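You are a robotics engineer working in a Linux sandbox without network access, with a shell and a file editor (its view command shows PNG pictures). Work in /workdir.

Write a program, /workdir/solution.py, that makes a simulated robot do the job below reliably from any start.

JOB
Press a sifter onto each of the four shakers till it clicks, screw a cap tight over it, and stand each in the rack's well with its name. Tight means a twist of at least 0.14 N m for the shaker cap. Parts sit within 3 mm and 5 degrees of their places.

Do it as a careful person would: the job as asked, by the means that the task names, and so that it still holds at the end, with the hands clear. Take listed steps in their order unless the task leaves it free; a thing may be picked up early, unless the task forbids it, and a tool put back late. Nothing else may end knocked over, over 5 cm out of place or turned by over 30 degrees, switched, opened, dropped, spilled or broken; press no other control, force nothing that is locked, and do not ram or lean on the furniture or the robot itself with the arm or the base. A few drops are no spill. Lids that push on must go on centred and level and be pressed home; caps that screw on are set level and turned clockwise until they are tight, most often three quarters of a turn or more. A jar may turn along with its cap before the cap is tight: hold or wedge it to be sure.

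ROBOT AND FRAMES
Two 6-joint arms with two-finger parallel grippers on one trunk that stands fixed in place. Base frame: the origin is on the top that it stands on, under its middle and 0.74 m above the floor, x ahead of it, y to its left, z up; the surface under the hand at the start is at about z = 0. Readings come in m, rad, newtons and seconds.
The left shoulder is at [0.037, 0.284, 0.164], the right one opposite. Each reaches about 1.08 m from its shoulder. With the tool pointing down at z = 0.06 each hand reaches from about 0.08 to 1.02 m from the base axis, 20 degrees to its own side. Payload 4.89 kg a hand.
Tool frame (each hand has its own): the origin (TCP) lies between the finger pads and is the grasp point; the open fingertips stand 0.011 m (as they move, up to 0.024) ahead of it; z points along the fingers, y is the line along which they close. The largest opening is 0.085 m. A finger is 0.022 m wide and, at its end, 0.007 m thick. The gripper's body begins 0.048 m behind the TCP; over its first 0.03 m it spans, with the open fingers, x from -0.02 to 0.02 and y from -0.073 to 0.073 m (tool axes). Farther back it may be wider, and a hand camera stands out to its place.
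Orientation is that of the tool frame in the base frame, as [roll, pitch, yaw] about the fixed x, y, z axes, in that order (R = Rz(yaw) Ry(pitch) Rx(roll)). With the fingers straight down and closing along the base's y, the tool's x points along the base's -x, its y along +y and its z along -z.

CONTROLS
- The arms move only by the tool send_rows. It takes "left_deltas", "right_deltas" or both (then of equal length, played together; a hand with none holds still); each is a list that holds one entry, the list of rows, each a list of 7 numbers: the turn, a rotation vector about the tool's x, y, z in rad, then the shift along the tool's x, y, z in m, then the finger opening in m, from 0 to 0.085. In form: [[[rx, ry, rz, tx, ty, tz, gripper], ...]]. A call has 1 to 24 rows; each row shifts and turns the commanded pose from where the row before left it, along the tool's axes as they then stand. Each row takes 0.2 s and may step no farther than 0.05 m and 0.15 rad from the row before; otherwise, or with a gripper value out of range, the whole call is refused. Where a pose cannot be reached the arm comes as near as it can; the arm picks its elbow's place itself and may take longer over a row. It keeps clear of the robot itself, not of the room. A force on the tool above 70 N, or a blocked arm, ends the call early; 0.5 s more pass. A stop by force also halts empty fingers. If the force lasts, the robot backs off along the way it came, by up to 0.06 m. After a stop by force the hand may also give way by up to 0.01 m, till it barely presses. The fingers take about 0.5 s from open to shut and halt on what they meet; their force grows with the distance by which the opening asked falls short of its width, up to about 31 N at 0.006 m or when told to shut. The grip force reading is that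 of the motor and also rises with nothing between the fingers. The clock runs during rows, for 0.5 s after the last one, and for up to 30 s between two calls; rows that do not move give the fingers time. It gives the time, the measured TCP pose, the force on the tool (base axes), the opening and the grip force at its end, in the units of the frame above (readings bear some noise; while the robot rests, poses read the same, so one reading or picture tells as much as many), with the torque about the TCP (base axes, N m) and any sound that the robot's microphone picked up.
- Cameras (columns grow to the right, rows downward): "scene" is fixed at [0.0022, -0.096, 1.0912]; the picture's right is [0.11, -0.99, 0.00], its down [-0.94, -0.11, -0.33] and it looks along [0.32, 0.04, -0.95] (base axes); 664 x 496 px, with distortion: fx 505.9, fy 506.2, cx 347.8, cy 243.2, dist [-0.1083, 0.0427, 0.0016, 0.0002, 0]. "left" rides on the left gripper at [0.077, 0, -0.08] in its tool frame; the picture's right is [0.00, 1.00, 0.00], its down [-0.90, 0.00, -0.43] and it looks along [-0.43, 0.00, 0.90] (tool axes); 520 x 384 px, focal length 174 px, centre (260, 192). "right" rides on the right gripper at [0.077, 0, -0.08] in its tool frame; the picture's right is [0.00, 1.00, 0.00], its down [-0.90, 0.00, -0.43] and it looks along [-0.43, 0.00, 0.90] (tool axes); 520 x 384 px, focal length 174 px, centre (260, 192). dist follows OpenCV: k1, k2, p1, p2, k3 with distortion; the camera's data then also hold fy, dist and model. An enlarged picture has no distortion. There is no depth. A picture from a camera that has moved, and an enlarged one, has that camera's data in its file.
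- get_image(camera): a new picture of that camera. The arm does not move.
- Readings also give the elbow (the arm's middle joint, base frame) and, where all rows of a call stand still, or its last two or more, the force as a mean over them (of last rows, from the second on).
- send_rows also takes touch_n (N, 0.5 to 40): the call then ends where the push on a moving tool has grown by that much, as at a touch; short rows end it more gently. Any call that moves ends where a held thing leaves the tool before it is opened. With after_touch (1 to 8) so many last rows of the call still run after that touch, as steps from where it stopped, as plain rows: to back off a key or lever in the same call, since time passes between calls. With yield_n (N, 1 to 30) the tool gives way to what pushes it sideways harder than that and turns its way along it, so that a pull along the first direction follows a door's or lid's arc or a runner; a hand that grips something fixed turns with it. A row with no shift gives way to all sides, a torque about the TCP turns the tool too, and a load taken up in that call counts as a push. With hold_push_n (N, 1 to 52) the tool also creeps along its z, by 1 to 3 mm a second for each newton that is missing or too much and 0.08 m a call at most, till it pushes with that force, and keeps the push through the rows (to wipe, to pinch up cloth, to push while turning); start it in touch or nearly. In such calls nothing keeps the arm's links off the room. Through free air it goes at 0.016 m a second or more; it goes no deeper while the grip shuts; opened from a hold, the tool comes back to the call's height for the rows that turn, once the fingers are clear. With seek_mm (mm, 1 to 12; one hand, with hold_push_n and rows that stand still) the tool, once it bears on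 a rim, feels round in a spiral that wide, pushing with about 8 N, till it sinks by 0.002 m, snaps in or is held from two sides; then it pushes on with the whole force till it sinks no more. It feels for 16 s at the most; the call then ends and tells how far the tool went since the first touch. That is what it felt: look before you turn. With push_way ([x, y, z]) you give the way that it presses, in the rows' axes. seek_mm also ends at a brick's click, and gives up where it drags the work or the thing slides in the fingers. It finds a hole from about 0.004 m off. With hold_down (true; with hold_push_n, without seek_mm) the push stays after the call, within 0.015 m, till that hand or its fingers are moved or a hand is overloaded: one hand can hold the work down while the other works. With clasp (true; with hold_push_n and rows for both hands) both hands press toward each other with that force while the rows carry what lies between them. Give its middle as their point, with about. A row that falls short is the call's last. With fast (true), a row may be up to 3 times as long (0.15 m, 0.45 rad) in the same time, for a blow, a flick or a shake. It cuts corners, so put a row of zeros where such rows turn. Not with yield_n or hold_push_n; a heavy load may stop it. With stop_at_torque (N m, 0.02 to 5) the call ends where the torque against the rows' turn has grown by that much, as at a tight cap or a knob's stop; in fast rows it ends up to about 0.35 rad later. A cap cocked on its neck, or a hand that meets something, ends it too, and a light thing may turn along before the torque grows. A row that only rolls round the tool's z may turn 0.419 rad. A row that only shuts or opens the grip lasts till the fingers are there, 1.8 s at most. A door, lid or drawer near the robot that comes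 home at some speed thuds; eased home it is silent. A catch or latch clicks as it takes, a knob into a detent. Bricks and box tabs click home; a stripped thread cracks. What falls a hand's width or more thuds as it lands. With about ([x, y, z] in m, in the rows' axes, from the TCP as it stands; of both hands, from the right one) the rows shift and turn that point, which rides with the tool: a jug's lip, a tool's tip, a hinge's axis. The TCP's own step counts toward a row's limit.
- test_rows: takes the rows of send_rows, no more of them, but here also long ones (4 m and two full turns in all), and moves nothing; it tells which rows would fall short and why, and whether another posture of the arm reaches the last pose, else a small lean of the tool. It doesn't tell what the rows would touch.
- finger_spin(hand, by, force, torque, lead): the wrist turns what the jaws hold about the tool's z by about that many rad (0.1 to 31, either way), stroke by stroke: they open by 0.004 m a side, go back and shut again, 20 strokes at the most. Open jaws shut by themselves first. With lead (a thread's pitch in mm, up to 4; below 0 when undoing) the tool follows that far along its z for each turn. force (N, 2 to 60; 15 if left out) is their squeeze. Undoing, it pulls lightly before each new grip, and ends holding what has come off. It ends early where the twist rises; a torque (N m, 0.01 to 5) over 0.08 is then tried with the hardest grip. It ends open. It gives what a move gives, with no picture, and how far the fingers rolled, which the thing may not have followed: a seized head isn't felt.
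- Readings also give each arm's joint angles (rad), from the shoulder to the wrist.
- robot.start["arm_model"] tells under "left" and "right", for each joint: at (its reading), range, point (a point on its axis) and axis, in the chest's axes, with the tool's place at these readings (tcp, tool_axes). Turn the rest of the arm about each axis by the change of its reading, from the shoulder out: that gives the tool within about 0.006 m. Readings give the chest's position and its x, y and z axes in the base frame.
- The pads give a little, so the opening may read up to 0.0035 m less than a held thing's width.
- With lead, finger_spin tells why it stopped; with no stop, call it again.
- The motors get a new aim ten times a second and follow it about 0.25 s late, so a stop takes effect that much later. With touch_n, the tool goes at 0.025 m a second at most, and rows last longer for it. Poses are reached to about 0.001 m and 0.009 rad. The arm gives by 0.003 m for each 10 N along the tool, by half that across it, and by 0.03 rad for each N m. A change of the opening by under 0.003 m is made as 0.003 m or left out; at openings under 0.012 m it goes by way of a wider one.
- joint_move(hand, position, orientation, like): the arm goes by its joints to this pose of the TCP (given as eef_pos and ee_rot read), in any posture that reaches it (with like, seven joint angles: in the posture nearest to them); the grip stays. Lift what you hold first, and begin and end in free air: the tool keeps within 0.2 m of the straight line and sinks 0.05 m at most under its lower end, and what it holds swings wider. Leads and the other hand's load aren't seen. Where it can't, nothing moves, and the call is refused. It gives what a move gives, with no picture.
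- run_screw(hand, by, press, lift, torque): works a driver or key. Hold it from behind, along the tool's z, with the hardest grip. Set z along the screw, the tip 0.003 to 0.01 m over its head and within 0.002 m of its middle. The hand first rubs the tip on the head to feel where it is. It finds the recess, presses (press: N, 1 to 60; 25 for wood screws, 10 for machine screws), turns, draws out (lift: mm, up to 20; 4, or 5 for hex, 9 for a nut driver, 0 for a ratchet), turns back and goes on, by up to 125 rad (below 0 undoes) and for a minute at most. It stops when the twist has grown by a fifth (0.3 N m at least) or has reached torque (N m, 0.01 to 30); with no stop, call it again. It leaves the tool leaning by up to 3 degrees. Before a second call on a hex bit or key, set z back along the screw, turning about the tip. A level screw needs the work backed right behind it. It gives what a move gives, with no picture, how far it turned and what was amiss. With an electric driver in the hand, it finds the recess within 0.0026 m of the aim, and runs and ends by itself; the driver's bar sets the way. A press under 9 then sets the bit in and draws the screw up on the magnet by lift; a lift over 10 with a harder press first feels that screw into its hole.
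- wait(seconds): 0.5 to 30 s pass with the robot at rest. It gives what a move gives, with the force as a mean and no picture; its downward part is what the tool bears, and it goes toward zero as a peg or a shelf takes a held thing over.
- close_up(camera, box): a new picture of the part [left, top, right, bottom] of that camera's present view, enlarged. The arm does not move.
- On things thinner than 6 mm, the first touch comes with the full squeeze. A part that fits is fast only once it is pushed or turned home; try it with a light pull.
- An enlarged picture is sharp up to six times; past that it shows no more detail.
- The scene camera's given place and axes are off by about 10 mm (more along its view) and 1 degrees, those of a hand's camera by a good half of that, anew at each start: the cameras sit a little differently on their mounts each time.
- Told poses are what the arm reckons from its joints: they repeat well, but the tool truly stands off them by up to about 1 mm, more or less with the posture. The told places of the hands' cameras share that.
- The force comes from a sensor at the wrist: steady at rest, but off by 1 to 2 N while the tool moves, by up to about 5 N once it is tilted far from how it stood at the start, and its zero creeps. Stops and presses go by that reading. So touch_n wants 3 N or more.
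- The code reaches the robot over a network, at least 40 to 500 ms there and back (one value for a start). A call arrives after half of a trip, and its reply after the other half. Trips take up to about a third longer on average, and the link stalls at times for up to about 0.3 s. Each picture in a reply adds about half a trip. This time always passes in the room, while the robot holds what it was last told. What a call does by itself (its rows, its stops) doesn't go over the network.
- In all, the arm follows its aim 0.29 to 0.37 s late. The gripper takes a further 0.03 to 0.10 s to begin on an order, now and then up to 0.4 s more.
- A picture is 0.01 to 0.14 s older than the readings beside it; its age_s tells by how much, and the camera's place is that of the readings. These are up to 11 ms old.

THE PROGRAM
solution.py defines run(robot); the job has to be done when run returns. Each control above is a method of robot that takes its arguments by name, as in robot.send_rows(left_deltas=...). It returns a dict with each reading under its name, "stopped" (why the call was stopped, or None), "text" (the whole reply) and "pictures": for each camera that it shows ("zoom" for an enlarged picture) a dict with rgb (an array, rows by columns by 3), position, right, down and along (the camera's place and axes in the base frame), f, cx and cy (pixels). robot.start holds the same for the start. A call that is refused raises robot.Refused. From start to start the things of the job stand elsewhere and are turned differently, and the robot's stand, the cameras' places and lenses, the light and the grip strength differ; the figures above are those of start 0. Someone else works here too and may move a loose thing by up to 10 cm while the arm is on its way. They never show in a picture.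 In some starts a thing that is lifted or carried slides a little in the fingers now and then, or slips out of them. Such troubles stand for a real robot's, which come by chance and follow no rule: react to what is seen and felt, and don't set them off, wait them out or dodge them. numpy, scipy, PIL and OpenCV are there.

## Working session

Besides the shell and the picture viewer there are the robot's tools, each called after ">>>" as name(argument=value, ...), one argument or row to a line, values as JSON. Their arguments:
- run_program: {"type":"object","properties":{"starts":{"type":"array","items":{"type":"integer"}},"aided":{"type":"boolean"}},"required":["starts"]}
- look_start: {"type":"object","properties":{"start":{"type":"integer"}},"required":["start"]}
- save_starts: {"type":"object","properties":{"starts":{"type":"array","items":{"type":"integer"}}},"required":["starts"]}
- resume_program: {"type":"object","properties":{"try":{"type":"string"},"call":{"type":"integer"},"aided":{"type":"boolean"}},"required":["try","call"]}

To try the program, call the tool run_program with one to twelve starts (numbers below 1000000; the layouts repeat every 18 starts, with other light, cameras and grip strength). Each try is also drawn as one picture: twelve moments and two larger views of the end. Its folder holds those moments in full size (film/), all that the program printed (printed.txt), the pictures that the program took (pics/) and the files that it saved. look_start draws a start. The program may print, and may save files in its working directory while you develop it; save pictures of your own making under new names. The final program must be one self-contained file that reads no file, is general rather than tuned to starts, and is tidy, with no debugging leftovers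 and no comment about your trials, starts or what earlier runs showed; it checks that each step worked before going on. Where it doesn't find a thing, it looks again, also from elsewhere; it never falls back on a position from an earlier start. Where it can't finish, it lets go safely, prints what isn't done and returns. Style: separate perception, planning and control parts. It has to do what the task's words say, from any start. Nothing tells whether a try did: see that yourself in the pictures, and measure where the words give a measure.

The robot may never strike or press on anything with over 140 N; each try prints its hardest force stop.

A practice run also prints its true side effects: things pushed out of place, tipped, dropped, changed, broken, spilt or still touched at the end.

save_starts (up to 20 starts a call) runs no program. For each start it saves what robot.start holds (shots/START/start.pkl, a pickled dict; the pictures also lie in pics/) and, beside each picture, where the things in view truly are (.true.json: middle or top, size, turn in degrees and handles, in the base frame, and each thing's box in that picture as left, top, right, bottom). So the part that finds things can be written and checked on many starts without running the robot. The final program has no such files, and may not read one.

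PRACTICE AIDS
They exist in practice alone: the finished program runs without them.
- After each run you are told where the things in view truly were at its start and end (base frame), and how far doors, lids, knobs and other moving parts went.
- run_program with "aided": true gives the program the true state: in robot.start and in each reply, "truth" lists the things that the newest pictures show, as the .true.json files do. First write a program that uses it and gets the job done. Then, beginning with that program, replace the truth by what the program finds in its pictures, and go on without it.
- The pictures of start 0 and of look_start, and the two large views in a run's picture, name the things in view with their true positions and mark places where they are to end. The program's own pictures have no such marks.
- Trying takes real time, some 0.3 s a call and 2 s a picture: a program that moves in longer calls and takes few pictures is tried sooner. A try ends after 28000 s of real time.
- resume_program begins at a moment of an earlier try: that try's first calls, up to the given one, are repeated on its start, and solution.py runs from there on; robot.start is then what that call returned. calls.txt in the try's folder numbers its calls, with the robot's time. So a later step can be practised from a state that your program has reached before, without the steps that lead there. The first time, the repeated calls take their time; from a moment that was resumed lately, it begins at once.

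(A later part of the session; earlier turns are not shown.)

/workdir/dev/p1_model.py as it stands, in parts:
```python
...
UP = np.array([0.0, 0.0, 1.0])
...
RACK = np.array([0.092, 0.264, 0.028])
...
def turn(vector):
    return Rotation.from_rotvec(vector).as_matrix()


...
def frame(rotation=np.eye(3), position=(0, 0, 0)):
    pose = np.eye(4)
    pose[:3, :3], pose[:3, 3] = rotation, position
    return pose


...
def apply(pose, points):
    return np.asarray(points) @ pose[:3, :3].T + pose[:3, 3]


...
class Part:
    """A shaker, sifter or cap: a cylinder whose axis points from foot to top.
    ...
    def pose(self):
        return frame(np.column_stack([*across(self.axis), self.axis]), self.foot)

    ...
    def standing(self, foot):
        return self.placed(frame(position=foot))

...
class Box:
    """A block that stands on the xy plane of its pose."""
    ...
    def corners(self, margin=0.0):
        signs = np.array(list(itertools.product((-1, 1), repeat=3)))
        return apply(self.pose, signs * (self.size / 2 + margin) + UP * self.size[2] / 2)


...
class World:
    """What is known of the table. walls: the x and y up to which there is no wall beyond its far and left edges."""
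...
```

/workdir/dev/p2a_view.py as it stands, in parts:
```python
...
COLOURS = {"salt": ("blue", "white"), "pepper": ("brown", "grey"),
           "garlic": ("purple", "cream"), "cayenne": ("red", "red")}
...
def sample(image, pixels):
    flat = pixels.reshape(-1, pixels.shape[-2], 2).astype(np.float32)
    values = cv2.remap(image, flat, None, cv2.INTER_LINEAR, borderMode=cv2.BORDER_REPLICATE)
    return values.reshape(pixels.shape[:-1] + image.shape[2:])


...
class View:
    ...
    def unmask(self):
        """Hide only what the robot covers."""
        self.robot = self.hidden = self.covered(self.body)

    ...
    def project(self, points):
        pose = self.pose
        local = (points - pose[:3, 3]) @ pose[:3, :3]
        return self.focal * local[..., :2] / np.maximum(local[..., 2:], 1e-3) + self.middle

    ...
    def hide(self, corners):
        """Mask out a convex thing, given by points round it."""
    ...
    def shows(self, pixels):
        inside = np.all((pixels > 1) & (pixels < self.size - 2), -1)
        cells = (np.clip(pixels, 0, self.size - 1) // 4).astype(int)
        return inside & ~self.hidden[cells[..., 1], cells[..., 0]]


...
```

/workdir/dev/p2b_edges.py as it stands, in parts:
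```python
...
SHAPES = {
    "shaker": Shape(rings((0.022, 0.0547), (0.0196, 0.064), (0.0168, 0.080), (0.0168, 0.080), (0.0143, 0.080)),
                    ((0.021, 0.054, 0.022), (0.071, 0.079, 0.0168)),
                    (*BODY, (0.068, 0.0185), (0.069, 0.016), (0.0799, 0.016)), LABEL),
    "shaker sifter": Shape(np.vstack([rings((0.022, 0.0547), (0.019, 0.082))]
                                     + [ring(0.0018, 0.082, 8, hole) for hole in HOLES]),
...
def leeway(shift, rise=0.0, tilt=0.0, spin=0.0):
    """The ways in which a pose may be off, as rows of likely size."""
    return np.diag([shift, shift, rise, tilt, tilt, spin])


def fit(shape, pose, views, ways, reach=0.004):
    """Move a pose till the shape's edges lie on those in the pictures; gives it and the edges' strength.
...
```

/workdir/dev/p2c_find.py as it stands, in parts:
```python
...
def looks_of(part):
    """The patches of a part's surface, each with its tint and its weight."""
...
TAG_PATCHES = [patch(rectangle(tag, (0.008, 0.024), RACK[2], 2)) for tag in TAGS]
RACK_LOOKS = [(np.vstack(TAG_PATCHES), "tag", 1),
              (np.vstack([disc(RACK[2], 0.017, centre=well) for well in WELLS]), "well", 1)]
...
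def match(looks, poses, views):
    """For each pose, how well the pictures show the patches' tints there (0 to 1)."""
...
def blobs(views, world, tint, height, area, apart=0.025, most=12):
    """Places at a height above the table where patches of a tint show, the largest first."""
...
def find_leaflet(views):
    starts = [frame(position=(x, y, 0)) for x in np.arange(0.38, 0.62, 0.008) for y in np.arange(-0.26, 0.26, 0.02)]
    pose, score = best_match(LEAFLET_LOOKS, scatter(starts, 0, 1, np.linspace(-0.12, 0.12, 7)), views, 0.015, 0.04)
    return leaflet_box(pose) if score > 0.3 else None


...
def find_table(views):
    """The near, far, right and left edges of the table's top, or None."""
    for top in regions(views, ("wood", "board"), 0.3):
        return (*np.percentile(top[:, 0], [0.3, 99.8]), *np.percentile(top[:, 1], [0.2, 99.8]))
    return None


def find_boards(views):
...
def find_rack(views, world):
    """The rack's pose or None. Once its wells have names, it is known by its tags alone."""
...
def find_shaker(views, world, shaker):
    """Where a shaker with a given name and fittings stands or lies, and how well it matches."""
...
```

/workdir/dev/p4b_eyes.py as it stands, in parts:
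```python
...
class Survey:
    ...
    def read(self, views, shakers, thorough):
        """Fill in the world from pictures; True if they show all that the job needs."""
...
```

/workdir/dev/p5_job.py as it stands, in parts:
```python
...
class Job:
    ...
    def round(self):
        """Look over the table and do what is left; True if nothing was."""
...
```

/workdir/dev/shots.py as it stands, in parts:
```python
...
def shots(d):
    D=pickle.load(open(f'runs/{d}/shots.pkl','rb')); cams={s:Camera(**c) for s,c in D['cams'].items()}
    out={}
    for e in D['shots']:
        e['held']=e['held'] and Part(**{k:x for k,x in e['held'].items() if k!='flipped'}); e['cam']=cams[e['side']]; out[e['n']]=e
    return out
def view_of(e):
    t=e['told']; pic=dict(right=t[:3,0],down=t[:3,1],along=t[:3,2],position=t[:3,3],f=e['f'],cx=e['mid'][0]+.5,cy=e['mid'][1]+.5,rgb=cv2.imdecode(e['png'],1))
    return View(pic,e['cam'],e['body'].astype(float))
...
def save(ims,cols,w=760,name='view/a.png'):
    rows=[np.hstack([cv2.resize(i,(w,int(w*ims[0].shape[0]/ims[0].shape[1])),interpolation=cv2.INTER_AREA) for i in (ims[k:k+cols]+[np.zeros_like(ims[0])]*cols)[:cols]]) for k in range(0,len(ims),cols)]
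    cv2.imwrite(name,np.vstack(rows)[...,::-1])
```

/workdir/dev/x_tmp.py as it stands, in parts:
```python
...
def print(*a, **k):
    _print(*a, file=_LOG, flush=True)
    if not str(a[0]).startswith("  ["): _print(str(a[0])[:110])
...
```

View /workdir/view/a.png

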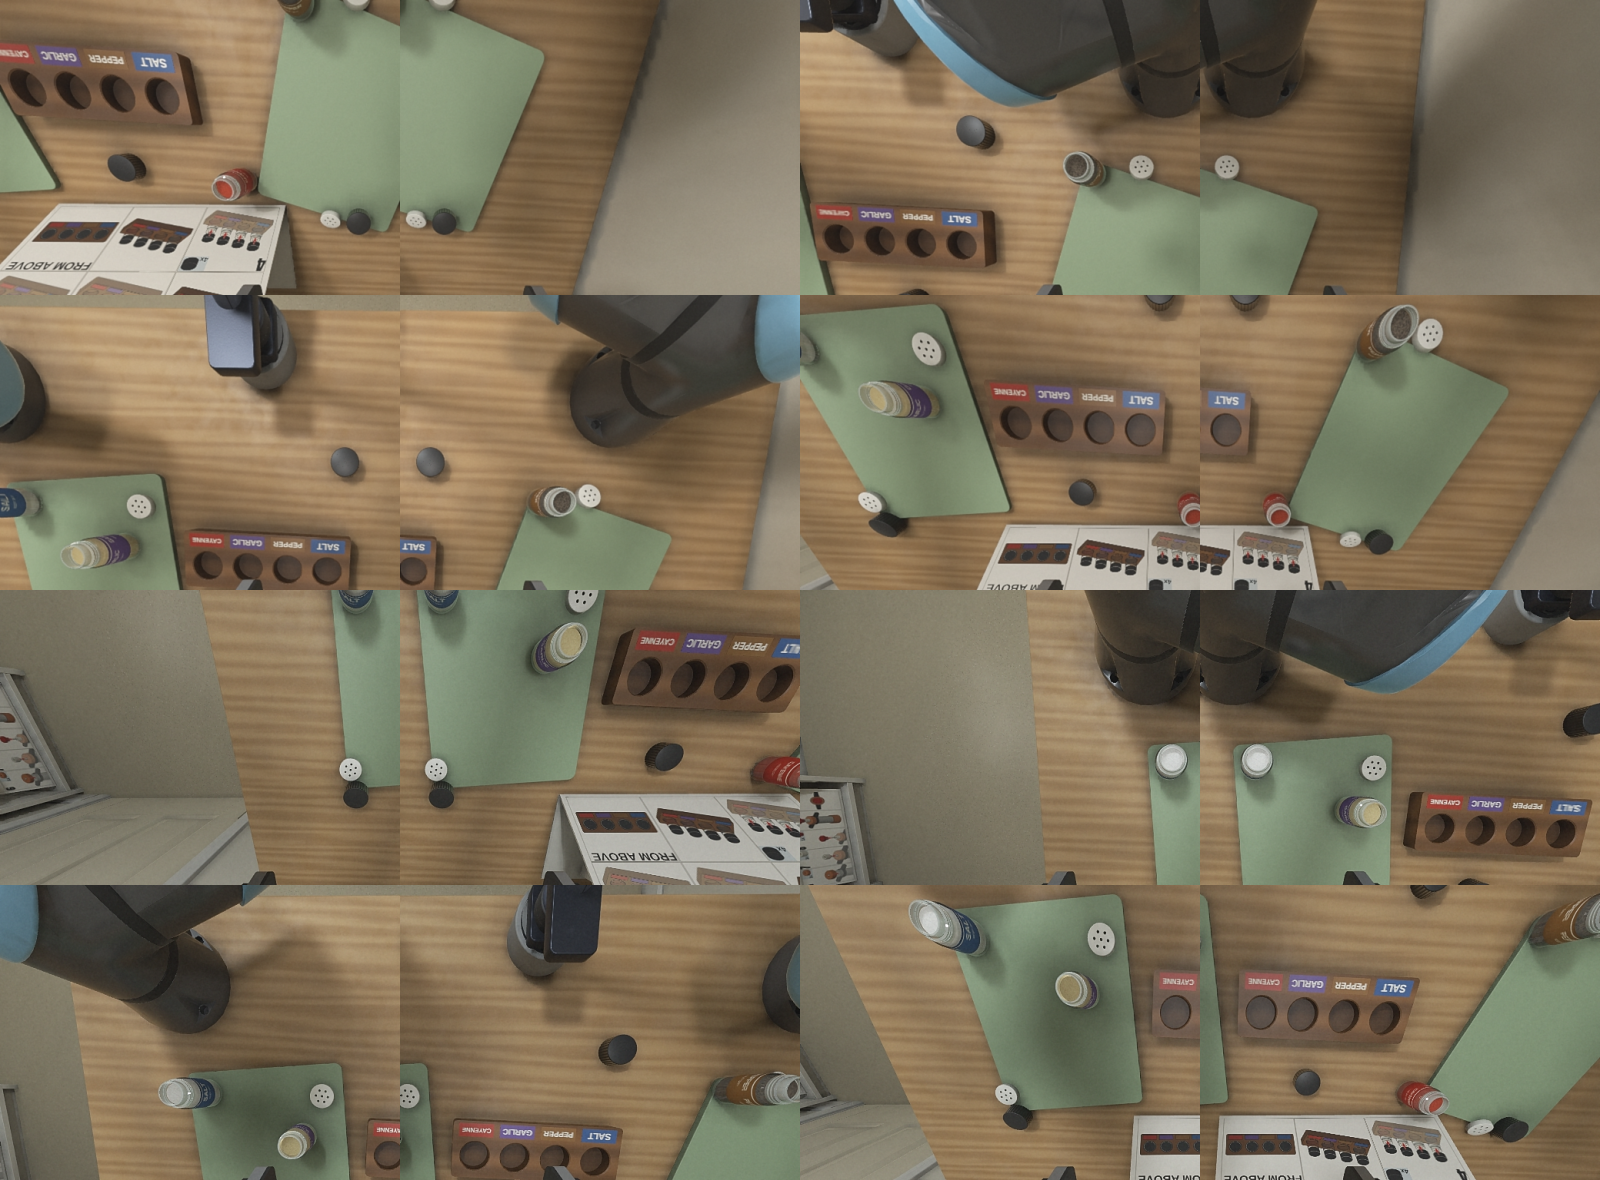

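```bash
cd /workdir; cat dev/p2b_edges.py; cat > /tmp/a.py <<'EOF'
exec(open('dev/shots.py').read())
S=shots('026_start58'); ks=sorted(S)
for k0 in (0,16):
    V=[view_of(S[k]) for k in ks[k0:k0+16]]
    for v in V: v.camera.error=np.zeros(6)
    W=World(); lf=find_leaflet(V); print('leaflet',lf and lf.pose[:3,3].round(3))
    for v in V: v.hide(lf.corners(.005))
    print('blobs',np.round(blobs(V,W,"tag",RACK[2],0.0002,most=10),3).tolist())
    p=find_rack(V,W); print(p[:3,3].round(3),math.degrees(math.atan2(p[1,0],p[0,0])))
    T=frame(turn(UP*math.radians(-3)),(.322,.001,0))
    for q in (p,T):
        print([round(match([l],q[None],V)[0],2) for l in RACK_LOOKS], round(fit(SHAPES["rack"], q, V, leeway(0.005, spin=0.03), 0.01)[1],2))
    for v in V[:1]+V[6:7]+V[15:]:
        print(np.median(sample(v.tone,v.project(apply(T,RACK_LOOKS[1][0][:,:3]))[None]),1).round(2), [np.median(sample(v.tone,v.project(apply(T,t[:,:3]))[None]),1)[0,:3].round(2).tolist() for t in TAG_PATCHES])
EOF
python3 /tmp/a.py
```

```text
def ring(radius, height, count, centre=(0, 0)):
    """Points on a level circle and their tangents, anticlockwise."""
    angle = (np.arange(count) + 0.5) * 2 * math.pi / count
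    points = np.column_stack([centre[0] + radius * np.cos(angle), centre[1] + radius * np.sin(angle),
                              np.full(count, height)])
    return np.hstack([points, np.column_stack([-np.sin(angle), np.cos(angle), np.zeros(count)])])


def stroke(start, end, count):
    """Points on a straight line and their tangents."""
    points = np.linspace(start, end, 2 * count + 1)[1::2]
    return np.hstack([points, np.tile(unit(np.subtract(end, start)), (count, 1))])


def rectangle(centre, half, height, count):
    corners = [(centre[0] + x * half[0], centre[1] + y * half[1], height)
               for x, y in ((1, 1), (-1, 1), (-1, -1), (1, -1))]
    return np.vstack([stroke(a, b, count) for a, b in zip(corners, corners[1:] + corners[:1])])


@dataclass
class Shape:
    """How a thing looks, in its own frame, whose origin is the middle of its foot.

    edges: points with tangents on the lines that show in pictures.
    walls: (low, high, radius) of round walls, whose outline depends on the eye's place.
    solid: (height, radius) corners of the body that hides its own far side.
    printed: like edges, but on a round wall and of use only where that faces the eye.
    """

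    edges: np.ndarray
    walls: tuple = ()
    solid: tuple = ()
    printed: np.ndarray = None

    def outline(self, eye):
        lines = [self.edges]
        if self.printed is not None:
            points = self.printed[:, :3]
            lines.append(self.printed[np.sum(unit(points * [1, 1, 0]) * unit(eye - points), 1) > 0.2])
        for low, high, radius in self.walls:
            if np.hypot(*eye[:2]) > 2 * radius:
                for side in (-1, 1):
                    foot = radius * heading(math.atan2(eye[1], eye[0]) + side * math.acos(radius / np.hypot(*eye[:2])))
                    lines.append(stroke(foot + low * UP, foot + high * UP, math.ceil((high - low) / 0.003)))
        lines = np.vstack(lines)
        return lines[self.in_sight(lines[:, :3], eye)]

    def in_sight(self, points, eye):
        if not self.solid:
            return np.ones(points.shape[:-1], bool)
        way = points[..., None, :] + unit(eye - points)[..., None, :] * np.geomspace(0.002, 0.08, 12)[:, None]
        body = np.interp(way[..., 2], *zip(*self.solid), left=0, right=0)
        return np.all(np.hypot(way[..., 0], way[..., 1]) > body - 0.0002, -1)


def rings(*circles):
    return np.vstack([ring(radius, height, 48) for radius, height in circles])


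LABEL = rings((0.022, 0.0205), (0.022, 0.0502), (0.022, 0.0517))
BODY = ((0, 0.022), (0.055, 0.022), (0.061, 0.0185))
HOLES = [np.zeros(3)] + [0.0095 * heading(k * math.pi / 3) for k in range(6)]
TAGS = WELLS - [0.0415, 0, 0]
SHAPES = {
    "shaker": Shape(rings((0.022, 0.0547), (0.0196, 0.064), (0.0168, 0.080), (0.0168, 0.080), (0.0143, 0.080)),
                    ((0.021, 0.054, 0.022), (0.071, 0.079, 0.0168)),
                    (*BODY, (0.068, 0.0185), (0.069, 0.016), (0.0799, 0.016)), LABEL),
    "shaker sifter": Shape(np.vstack([rings((0.022, 0.0547), (0.019, 0.082))]
                                     + [ring(0.0018, 0.082, 8, hole) for hole in HOLES]),
                           ((0.021, 0.054, 0.022),), (*BODY, (0.0819, 0.019)), LABEL),
    "shaker cap": Shape(rings((0.02195, 0.0855), (0.02195, 0.0855), (0.0215, 0.0625)),
                        ((0.021, 0.054, 0.022), (0.064, 0.084, 0.022)), (*BODY, (0.0625, 0.0213), (0.0854, 0.0219)), LABEL),
    "sifter": Shape(np.vstack([rings((0.019, 0), (0.019, 0.010))] + [ring(0.0018, 0.010, 8, hole) for hole in HOLES]),
                    (), ((0, 0.019), (0.0099, 0.019))),
    "sifter wall": Shape(rings((0.019, 0), (0.019, 0.010)), ((0.001, 0.009, 0.019),), ((0, 0.019), (0.0099, 0.019))),
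    "cap": Shape(np.vstack([ring(0.02195, 0.023, 96), ring(0.0215, 0, 48)]), ((0.002, 0.021, 0.022),),
                 ((0, 0.0213), (0.0229, 0.0219))),
    "rack": Shape(np.vstack([ring(0.0238, RACK[2], 40, well) for well in WELLS]
                            + [rectangle(tag, (0.0107, 0.0272), RACK[2], 10) for tag in TAGS])),
    "board": Shape(rectangle((0, 0), (0.125, 0.15), BOARD, 30)),
}


def shape_of(part, holes=True):
    """A part's shape; without the holes round a sifter's middle it looks the same however it is turned."""
    shape = SHAPES[" ".join([part.kind, *part.fitted[-1:]])]
    return shape if holes else replace(shape, edges=shape.edges[np.abs(np.hypot(*shape.edges.T[:2]) - 0.0095) > 0.002])


def displaced(pose, change):
    """The pose shifted, and turned about its own origin, along the base axes."""
    return frame(turn(change[3:]) @ pose[:3, :3], pose[:3, 3] + change[:3])


def edge_strength(one, two):
    """How much two colours differ, from 0 to 1."""
    contrast = np.linalg.norm(two - one, axis=-1) / (np.linalg.norm(two + one, axis=-1) + 80)
    return contrast / (contrast + 0.10)


def edge_scores(lines, poses, view, width):
    """For each of some poses, the mean strength of the edges within a width of an outline."""
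    pixels, ahead = (view.project(carried(poses, points)) for points in (lines[:, :3], lines[:, :3] + 1e-4 * lines[:, 3:]))
    half = width * view.focal / np.linalg.norm(poses[:, :3, 3].mean(0) - view.eye)
    normal = unit(ahead - pixels + 1e-9)[..., ::-1] * [half, -half]
    smooth, shown = cv2.GaussianBlur(view.rgb, (0, 0), half / 3), view.shows(pixels)
    strength = edge_strength(sample(smooth, pixels + normal), sample(smooth, pixels - normal))
    return np.sum(shown * strength, 1) / (shown.sum(1) + 10)


def edge_profiles(shape, pose, view, offsets):
    """Edge strength across each visible point of the outline, and how the pose moves that point across it."""
    lens = view.pose
    lines = shape.outline(apply(np.linalg.inv(pose), lens[:3, 3]))
    points = apply(pose, lines[:, :3])
    pixels = view.project(points)
    along = view.project(points + 1e-4 * lines[:, 3:] @ pose[:3, :3].T) - pixels
    keep = view.shows(pixels) & (np.linalg.norm(along, axis=1) > 1e-6)
    if not keep.any():
        return np.empty((0, len(offsets))), np.empty((0, 6))
    points, pixels, along = points[keep], pixels[keep], unit(along[keep])
    normal = along[:, ::-1] * [1, -1]
    scale = view.focal / ((points - lens[:3, 3]) @ lens[:3, 2])[:, None]
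    half = np.maximum((offsets[1] - offsets[0]) * scale, 0.9)
    spots = [pixels[:, None] + normal[:, None] * (offsets * scale + side * half)[..., None] for side in (-1, 1)]
    one, two = (np.mean([sample(view.rgb, spot + aside * along[:, None]) for aside in (-1.3, 0, 1.3)], 0)
                for spot in spots)
    pull = np.column_stack([normal, -np.sum(normal * (pixels - view.middle), 1) / view.focal]) @ lens[:3, :3].T
    return edge_strength(one, two), np.hstack([pull, np.cross(points - pose[:3, 3], pull)])


def leeway(shift, rise=0.0, tilt=0.0, spin=0.0):
    """The ways in which a pose may be off, as rows of likely size."""
    return np.diag([shift, shift, rise, tilt, tilt, spin])


def fit(shape, pose, views, ways, reach=0.004):
    """Move a pose till the shape's edges lie on those in the pictures; gives it and the edges' strength.

    The first two of the ways are searched all over, as far as reach.
    """
    total = np.zeros(len(ways))
    for width in [None, *np.geomspace(max(reach / 4, 0.0006), 0.0003, 5)]:
        offsets = np.linspace(-1, 1, 41) * (1.5 * reach if width is None else 3.5 * width)
        strength, motion = map(np.vstack, zip(*(edge_profiles(shape, pose, view, offsets) for view in views)))
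        if len(strength) < 15:
            return pose, 0.0
        motion, step = motion @ ways.T, np.zeros(len(ways))
        if width is None:
            grid = np.stack(np.meshgrid(*[np.linspace(-reach, reach, 25)] * 2), -1).reshape(-1, 2)
            grid /= np.linalg.norm(ways[:2, :3], axis=1)
            cells = np.rint((grid @ motion[:, :2].T - offsets[0]) / (offsets[1] - offsets[0])).astype(int)
            step[:2] = grid[strength[np.arange(len(strength)), np.clip(cells, 0, 40)].sum(1).argmax()]
        else:
            for _ in range(8):
                belief = strength ** 3 * np.exp(-0.5 * ((offsets - (motion @ step)[:, None]) / width) ** 2)
                mass = belief.sum(1) + 1e-9
                weight = mass / (mass + 0.3) / (4 * width) ** 2
                step = np.linalg.solve(motion.T * weight @ motion + np.eye(len(ways)),
                                       motion.T * weight @ (belief @ offsets / mass) - total)
        total += step
        pose = displaced(pose, step @ ways)
    return pose, float(strength[:, 18:23].max(1).mean())
leaflet [ 0.564  0.042 -0.027]
blobs [[0.458, 0.183, 0.0], [0.28, -0.089, 0.0], [0.283, -0.024, 0.0], [0.297, 0.09, 0.0], [0.226, -0.39, 0.0], [0.298, -0.231, 0.0], [0.473, 0.153, 0.0], [0.485, 0.185, 0.0], [0.479, 0.23, 0.0], [0.279, -0.049, 0.0]]
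[0.585 0.141 0.   ] 56.25
[np.float64(0.55), np.float64(0.68)] 0.32
[np.float64(0.5), np.float64(0.64)] 0.33
[[-0.69 -0.02  0.06  0.  ]] [[0.12999999523162842, -0.36000001430511475, 0.47999998927116394], [0.07000000029802322, 0.019999999552965164, -0.029999999329447746], [0.15000000596046448, -0.05000000074505806, 0.5899999737739563], [0.05999999865889549, 0.46000000834465027, 0.12999999523162842]]
[[-0.25 -0.07  0.11  0.  ]] [[0.1599999964237213, -0.2199999988079071, 0.3499999940395355], [0.10999999940395355, 0.0, 0.019999999552965164], [0.11999999731779099, -0.03999999910593033, 0.4399999976158142], [-0.019999999552965164, 0.4300000071525574, 0.10000000149011612]]
[[-0.18 -0.06  0.11  0.  ]] [[0.07999999821186066, -0.3700000047683716, 0.5099999904632568], [0.07999999821186066, 0.019999999552965164, -0.029999999329447746], [0.23000000417232513, -0.05999999865889549, 0.4699999988079071], [0.20000000298023224, 0.2800000011920929, 0.1599999964237213]]
leaflet [ 0.564  0.042 -0.027]
blobs [[0.46, 0.186, 0.0], [0.281, -0.087, 0.0], [0.281, -0.025, 0.0], [0.293, 0.104, 0.0], [0.23, -0.389, 0.0], [0.296, -0.231, 0.0], [0.472, 0.152, 0.0], [0.29, 0.076, 0.0], [0.482, 0.23, 0.0]]
[0.322 0.004 0.   ] -3.750000000000006
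[np.float64(0.52), np.float64(0.61)] 0.33
[np.float64(0.5), np.float64(0.64)] 0.33
[[-0.68 -0.02  0.06  0.  ]] [[0.12999999523162842, -0.3799999952316284, 0.49000000953674316], [0.09000000357627869, 0.019999999552965164, -0.029999999329447746], [0.1599999964237213, -0.05999999865889549, 0.5799999833106995], [0.09000000357627869, 0.46000000834465027, 0.12999999523162842]]
[[-0.25 -0.07  0.1   0.  ]] [[0.17000000178813934, -0.2199999988079071, 0.3400000035762787], [0.10999999940395355, 0.0, 0.019999999552965164], [0.11999999731779099, -0.03999999910593033, 0.4399999976158142], [-0.009999999776482582, 0.41999998688697815, 0.10000000149011612]]
[[-0.16 -0.06  0.12  0.  ]] [[0.10000000149011612, -0.3400000035762787, 0.49000000953674316], [0.05999999865889549, 0.029999999329447746, -0.019999999552965164], [0.20999999344348907, -0.05999999865889549, 0.46000000834465027], [0.20999999344348907, 0.25999999046325684, 0.15000000596046448]]
```

```bash
cd /workdir; cat > /tmp/a.py <<'EOF'
exec(open('dev/shots.py').read())
S=shots('026_start58'); ks=sorted(S)
kk=[k for k in ks if 333<k<=361]; print(len(kk))
V=[view_of(S[k]) for k in kk]
W=World(); lf=find_leaflet(V); W.leaflet=[lf]
for v in V: v.hide(lf.corners(.005))
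W.rack=Box(frame(turn(UP*math.radians(-3)),(.322,.001,0)),RACK); W.wells=tuple(COLOURS)
W.near,W.far,W.right,W.left=find_table(V); W.boards=find_boards(V)
for rack in (W.rack,Box(frame(turn(UP*math.radians(-3)),(.325,.0648,0)),RACK)):
    for v in V: v.unmask(); v.hide(lf.corners(.005)); v.hide(rack.corners(.002))
    salt=Part('shaker',np.zeros(3),UP,'salt',('sifter','cap'))
    print(np.round(blobs(V,W,'blue',.04,.00004,most=5),3).tolist())
    p,s=find_shaker(V,W,salt); print(p and p.centre.round(3),s)
    T=salt.standing(np.array([.209,.003,0])); print([round(match([l],T.pose[None],V)[0],2) for l in looks_of(T)])
ims=[]
for v in V:
    u=v.project(T.centre)
    if v.shows(u[None])[0] or (np.all(u>0) and np.all(u<v.size)):
        im=np.pad(v.rgb.astype(np.uint8),((70,70),(70,70),(0,0))); x,y=u.astype(int); ims.append(im[y:y+140,x:x+140])
save(ims,4,300)
EOF
python3 /tmp/a.py
```

```text
16
[[0.225, -0.024, 0.0], [0.209, 0.028, 0.0], [0.199, -0.016, 0.0]]
[0.214 0.004 0.04 ] 0.15496155605663733
[np.float64(0.05), np.float64(0.26), np.float64(0.06)]
[[0.225, -0.024, 0.0], [0.209, 0.028, 0.0], [0.199, -0.016, 0.0]]
[0.214 0.004 0.04 ] 0.15496155605663733
[np.float64(0.05), np.float64(0.26), np.float64(0.06)]
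```

View /workdir/view/a.png

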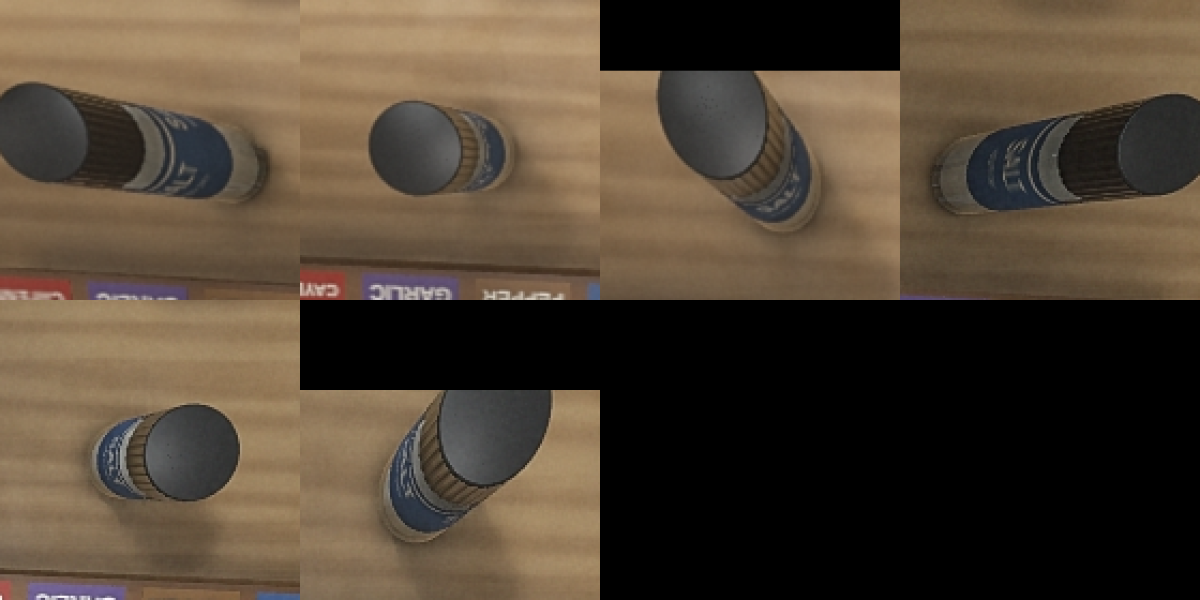

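```bash
cd /workdir; cat dev/t_survey.py; for s in 59 60 63 66 67; do echo == $s; grep -B7 -A5 "slipped\|did not arrive\|missed" runs/026_start$s/log.txt | grep -v "^--" | cut -c1-170 | head -32; done
```

```text
# replay the surveys of logged runs: t_survey.py thorough(0/1) RUN...
exec(open('dev/shots.py').read())
exec(open('dev/p4b_eyes.py').read())
import re,types
from multiprocessing import Pool
TH=bool(int(sys.argv[1]))
def job(d):
    S=shots(d); out=[]; fitted={n:() for n in COLOURS}; wells=(); k=0; lo=0
    for l in open(f'runs/{d}/log.txt'):
        if m:=re.match(r'\s+\[(\d+) t\d+\] == round',l): lo=int(m[1])
        if m:=re.match(r'\s+\[\d+ t\d+\] == (start_cap) (\w+)',l): fitted[m[2]]=('sifter',); cur=m[2]
        if re.match(r'\s+\[\d+ t\d+\] == tighten',l): fitted[cur]=('sifter','cap')
        if m:=re.match(r'\s+\[(\d+) t\d+\] survey',l):
            k+=1
            if k>4 or d=="018_start3": break
            E=[e for n,e in S.items() if lo<n<=int(m[1]) and e['tool'][2,3]>.2]; V=[view_of(e) for e in E]
            held=[e['held'] for e in E if e['held']][:1]
            for e,v in zip(E,V):
                if e['held']: hide_part([v],e['held'].moved(e['tool'])); v.robot=v.hidden
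            W=World(wells=wells); arms={i:types.SimpleNamespace(held=h) for i,h in enumerate(held)}
            sv=Survey(types.SimpleNamespace(world=W),types.SimpleNamespace(arms=arms),None); sv.calibrated=True; t=time.time()
            ok=sv.read(V,[Part('shaker',np.zeros(3),UP,n,f) for n,f in fitted.items()],TH); wells=W.wells
            T=[t for e in E for t in e['truth'] if t['size'][0]<.1]; bad=''
            for p in W.parts:
                c=[t for t in T if tpart(t).label==p.label]
                if not c: bad+=f' ?{p.label}'; continue
                t0=min(c,key=lambda t:np.linalg.norm(p.centre-t['centre'])); er=np.linalg.norm(p.centre-t0['centre'])
                if er>.008 or p.lying!=(60<t0['tilt']<120): bad+=f" {p.label}{'L'*p.lying}{p.centre.round(3).tolist()} off {er*1000:.0f}"
            out.append(f"{d[1:]} {m[1]} v{len(V)} {'ok' if ok else 'INCOMPLETE '+' '.join(p.label[:3] for p in W.parts)}{bad}")
    return out
with Pool(2) as P: R=sum(P.map(job,[d[5:] for a in sys.argv[2:] for d in sorted(glob.glob(f'runs/{a}'))],1),[])
print('\n'.join(r for r in R if not r.endswith(' ok')),f'\n{len(R)} surveys')
== 59
  [187 t408] held sifter s0.46 at [-0.4, -0.3, 19.3] moved [0.2, -0.2, 0.0] lean [-0.4, -0.0] 
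  [192 t417] bring [165.0, -30.9, 83.0] left [0.3, 0.2, 0.5] calls 5 tilt 0.2 W [[-0.1, -0.2, 0.0], [0.03, 0.0, -0.01]]
  [193 t421] touch True sifter foot [165.2, -30.6, 73.5] F [-0.2, -0.1, 1.1]
  [200 t430] ! heard: snap
  [202 t432] press True F [-1.0, 0.7, 7.0] tcp 92.8
  [204 t435] == start_cap garlic
  [206 t440] sees cap s0.61 [304.6, -283.0, 21.5] shift 0.2 
Looking again: the right hand missed the cap.
  [209 t450] == round
  [237 t481] survey True  16 boards 2 table 0.73 0.78 cayW(0.354,0.051) salL(0.148,-0.183) pepL(0.161,0.610) gar(0.165,-0.031) cap(0.211,0.323) cap(0.345,-0.244) cap(0.24
  [237 t481] == assemble garlic shaker
  [237 t481] == start_cap garlic
  [239 t497] sees cap s0.60 [346.0, -243.5, 21.5] shift 0.7 
  [366 t794] held cap s0.58 at [-0.2, 0.1, 14.1] moved [0.2, -0.1, 0.0] lean [0.2, 0.0] 
  [368 t800] bring [224.5, 0.0, 85.0] left [0.1, 0.2, -0.1] calls 2 tilt 0.2 W [[-0.2, 0.6, 0.9], [-0.07, -0.03, 0.0]]
  [369 t805] touch True cap foot [224.1, 0.3, 68.3] F [-0.7, 1.3, 0.9]
  [371 t814] screw 5.73 stop False wound 2.84 top [224.7, -0.5, 88.6] F [-2.6, 0.8, 8.2] Tz 0.04
  [374 t822] seize left cap gap 0.0439 gf 28.7 lean 0.00
  [376 t831] screw 5.70 stop False wound 2.85 top [224.9, -1.1, 86.3] F [-1.6, 2.3, 8.5] Tz 0.04
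  [377 t833] ! stopped in row 5 (left hand): the held thing left the tool; the commanded pose is now the measured one
Looking again: the pepper shaker slipped out of the left hand.
  [377 t833] == round
  [406 t873] survey True  16 boards 2 table 0.73 0.78 garW(0.379,0.111) cayW(0.355,0.051) salL(0.148,-0.183) pepL(0.248,0.016) cap(0.211,0.323) sif(0.222,0.545) cpu 118
  [406 t873] == assemble pepper shaker
  [408 t888] sees pepper shaker s0.47 [247.7, 15.5, 22.3] shift 0.5 
  [412 t899] seize left pepper shaker gap 0.0436 gf 28.3 lean 1.20
== 60
  [354 t753] held cap s0.59 at [0.7, -0.8, 14.5] moved [0.3, -0.7, 0.0] lean [0.2, 0.0] 
  [356 t758] bring [224.0, -1.0, 85.0] left [-0.2, -0.1, -0.5] calls 2 tilt 0.1 W [[0.6, -0.2, 0.2], [0.0, 0.1, 0.04]]
  [357 t763] touch True cap foot [223.9, -0.9, 68.6] F [0.6, 0.7, 0.7]
  [359 t772] screw 5.83 stop False wound 2.85 top [224.1, -2.5, 88.7] F [2.9, -0.8, 6.8] Tz 0.04
  [365 t782] seize left cap gap 0.0439 gf 41.4 lean 0.00
  [367 t792] screw 5.70 stop False wound 2.85 top [224.4, -3.4, 86.0] F [-0.1, -0.9, 7.0] Tz 0.04
  [368 t794] ! stopped in row 5 (left hand): the held thing left the tool; the commanded pose is now the measured one
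Looking again: the pepper shaker slipped out of the left hand.
  [368 t794] == round
  [397 t832] survey True  16 boards 2 table 0.72 0.68 salW(0.361,0.136) garW(0.360,0.008) cayL(0.139,0.287) pepL(0.279,0.021) cap(0.223,0.473) sif(0.243,0.295) cpu 103
  [397 t832] == assemble pepper shaker
Looking again: no hand can get at the pepper shaker.
  [397 t832] == round
== 63
  [302 t623] held cap s0.62 at [-0.6, 0.4, 12.1] moved [0.4, 0.4, -2.1] lean [0.1, 0.1] 
  [305 t630] bring [231.8, -113.5, 85.0] left [-0.1, 0.2, -0.1] calls 3 tilt 0.2 W [[0.2, 0.1, 0.5], [0.01, 0.05, 0.02]]
  [306 t634] touch True cap foot [231.8, -113.2, 69.2] F [0.0, -0.2, 1.0]
  [308 t644] screw 5.64 stop False wound 2.85 top [232.6, -113.3, 89.5] F [-1.3, -2.1, 8.9] Tz 0.05
  [314 t654] seize right cap gap 0.0445 gf 32.4 lean 0.00
  [316 t663] screw 5.70 stop False wound 2.85 top [233.2, -113.2, 86.9] F [1.0, 0.2, 5.7] Tz 0.06
  [317 t664] ! stopped in row 5 (right hand): the held thing left the tool; the commanded pose is now the measured one
Looking again: the pepper shaker slipped out of the right hand.
  [317 t664] == round
  [345 t694] survey True  16 boards 2 table 0.71 0.58 salW(0.355,0.058) cayW(0.402,-0.128) gar(0.202,-0.452) pep(0.235,-0.114) cap(0.248,-0.263) sif(0.199,-0.350) cpu 109
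  [345 t694] == assemble pepper shaker
  [347 t710] sees pepper shaker s0.60 [234.5, -114.1, 40.0] shift 0.3 
  [350 t716] seize right pepper shaker gap 0.0445 gf 32.8 lean 0.01
  [385 t781] == assemble garlic shaker
  [387 t786] sees garlic shaker s0.52 [202.5, -450.6, 40.0] shift 1.0 
  [393 t798] seize right garlic shaker gap 0.0435 gf 33.3 lean 0.48
  [396 t804] held garlic shaker s0.40 at [-2.8, 0.8, 17.4] moved [-0.2, 0.8, 0.0] lean [26.4, 0.3] 
  [399 t813] touch True garlic shaker foot [225.4, 0.8, 5.3] F [0.5, 0.4, 2.2]
  [401 t816] == press_sifter garlic
  [403 t820] sees sifter s0.67 [199.0, -349.7, 12.6] shift 0.4 
Looking again: the right arm did not arrive (stopped in row 18 (right hand): the force on the tool changed by as much as was asked; the commanded pose now lies on the row
  [406 t833] == round
  [433 t860] survey True  16 boards 2 table 0.71 0.58 salW(0.355,0.058) pepW(0.371,-0.004) cayW(0.402,-0.128) gar(0.225,0.001) cap(0.248,-0.263) sif(0.199,-0.350) cpu 137
  [433 t860] == assemble garlic shaker
  [433 t860] == press_sifter garlic
  [435 t874] sees sifter s0.66 [199.0, -349.0, 12.6] shift 1.2 
== 66
  [437 t956] held cap s0.58 at [-1.9, -0.1, 13.8] moved [-0.6, -0.4, -0.0] lean [0.6, -0.0] 
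  [439 t962] bring [242.3, 88.8, 85.0] left [0.1, -0.1, 0.9] calls 2 tilt 0.0 W [[0.2, 0.3, -0.6], [-0.05, 0.03, 0.01]]
  [440 t966] touch True cap foot [242.6, 89.1, 68.5] F [0.4, 0.1, 0.9]
  [442 t976] screw 5.62 stop False wound 2.85 top [242.7, 89.3, 88.8] F [-0.3, -1.8, 7.8] Tz 0.05
  [448 t987] seize right cap gap 0.0444 gf 40.7 lean 0.01
  [450 t997] screw 5.70 stop False wound 2.84 top [242.8, 90.6, 85.8] F [-0.5, 0.1, 7.1] Tz 0.05
  [451 t998] ! stopped in row 6 (right hand): the held thing left the tool; the commanded pose is now the measured one
Looking again: the pepper shaker slipped out of the right hand.
  [451 t998] == round
  [479 t1031] survey True  16 boards 2 table 0.73 0.63 salW(0.353,0.085) garW(0.355,-0.043) cayW(0.356,-0.107) pep(0.227,0.094) cpu 129
  [479 t1031] == assemble pepper shaker
  [481 t1041] sees pepper shaker s0.60 [227.2, 94.9, 40.0] shift 0.6 
  [487 t1051] seize left pepper shaker gap 0.0444 gf 40.7 lean 0.00
== 67
  [50 t77] == assemble garlic shaker
  [52 t98] sees garlic shaker s0.41 [271.4, -148.1, 50.0] shift 0.2 
  [59 t110] seize right garlic shaker gap 0.0439 gf 43.6 lean 0.00
  [62 t113] held garlic shaker s0.45 at [0.2, -0.2, 15.3] moved [-0.3, -0.2, 0.1] lean [-0.2, -0.1] 
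  [65 t123] touch True garlic shaker foot [165.7, -29.7, 0.3] F [-0.2, -0.7, 1.4]
  [67 t126] == press_sifter garlic
  [69 t131] sees sifter s0.67 [367.1, -333.3, 15.0] shift 0.6 
Looking again: the right arm did not arrive (stopped in row 12 (right hand): the force on the tool changed by as much as was asked; the commanded pose now lies on the row
  [72 t139] == round
  [98 t162] survey True  16 boards 2 table 0.68 0.73 cay(0.501,0.424) salL(0.239,-0.427) pep(0.388,0.165) gar(0.165,-0.030) cap(0.401,0.302) cap(0.403,0.033) cap(0.374,-0
  [98 t162] == assemble cayenne shaker
  [100 t180] sees cayenne shaker s0.51 [501.3, 422.0, 40.0] shift 2.2 
  [107 t192] seize left cayenne shaker gap 0.0435 gf 44.1 lean 0.00
```

```bash
cd /workdir; cat > /tmp/a.py <<'EOF'
exec(open('dev/shots.py').read())
S=shots('026_start60'); ks=sorted(S)[-30:]
ims=[]; c=np.array([.28,.02,.036])
for k in ks:
    v=view_of(S[k]); u=v.project(c)
    if v.shows(u[None])[0]:
        h=int(.09*v.focal/np.linalg.norm(v.eye-c))
        im=np.pad(v.rgb.astype(np.uint8),((h,h),(h,h),(0,0))); x,y=u.astype(int); ims.append(cv2.resize(im[y:y+2*h,x:x+2*h],(350,350)))
save(ims[:8],4,350)
EOF
python3 /tmp/a.py
```

```text
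(no output)
```

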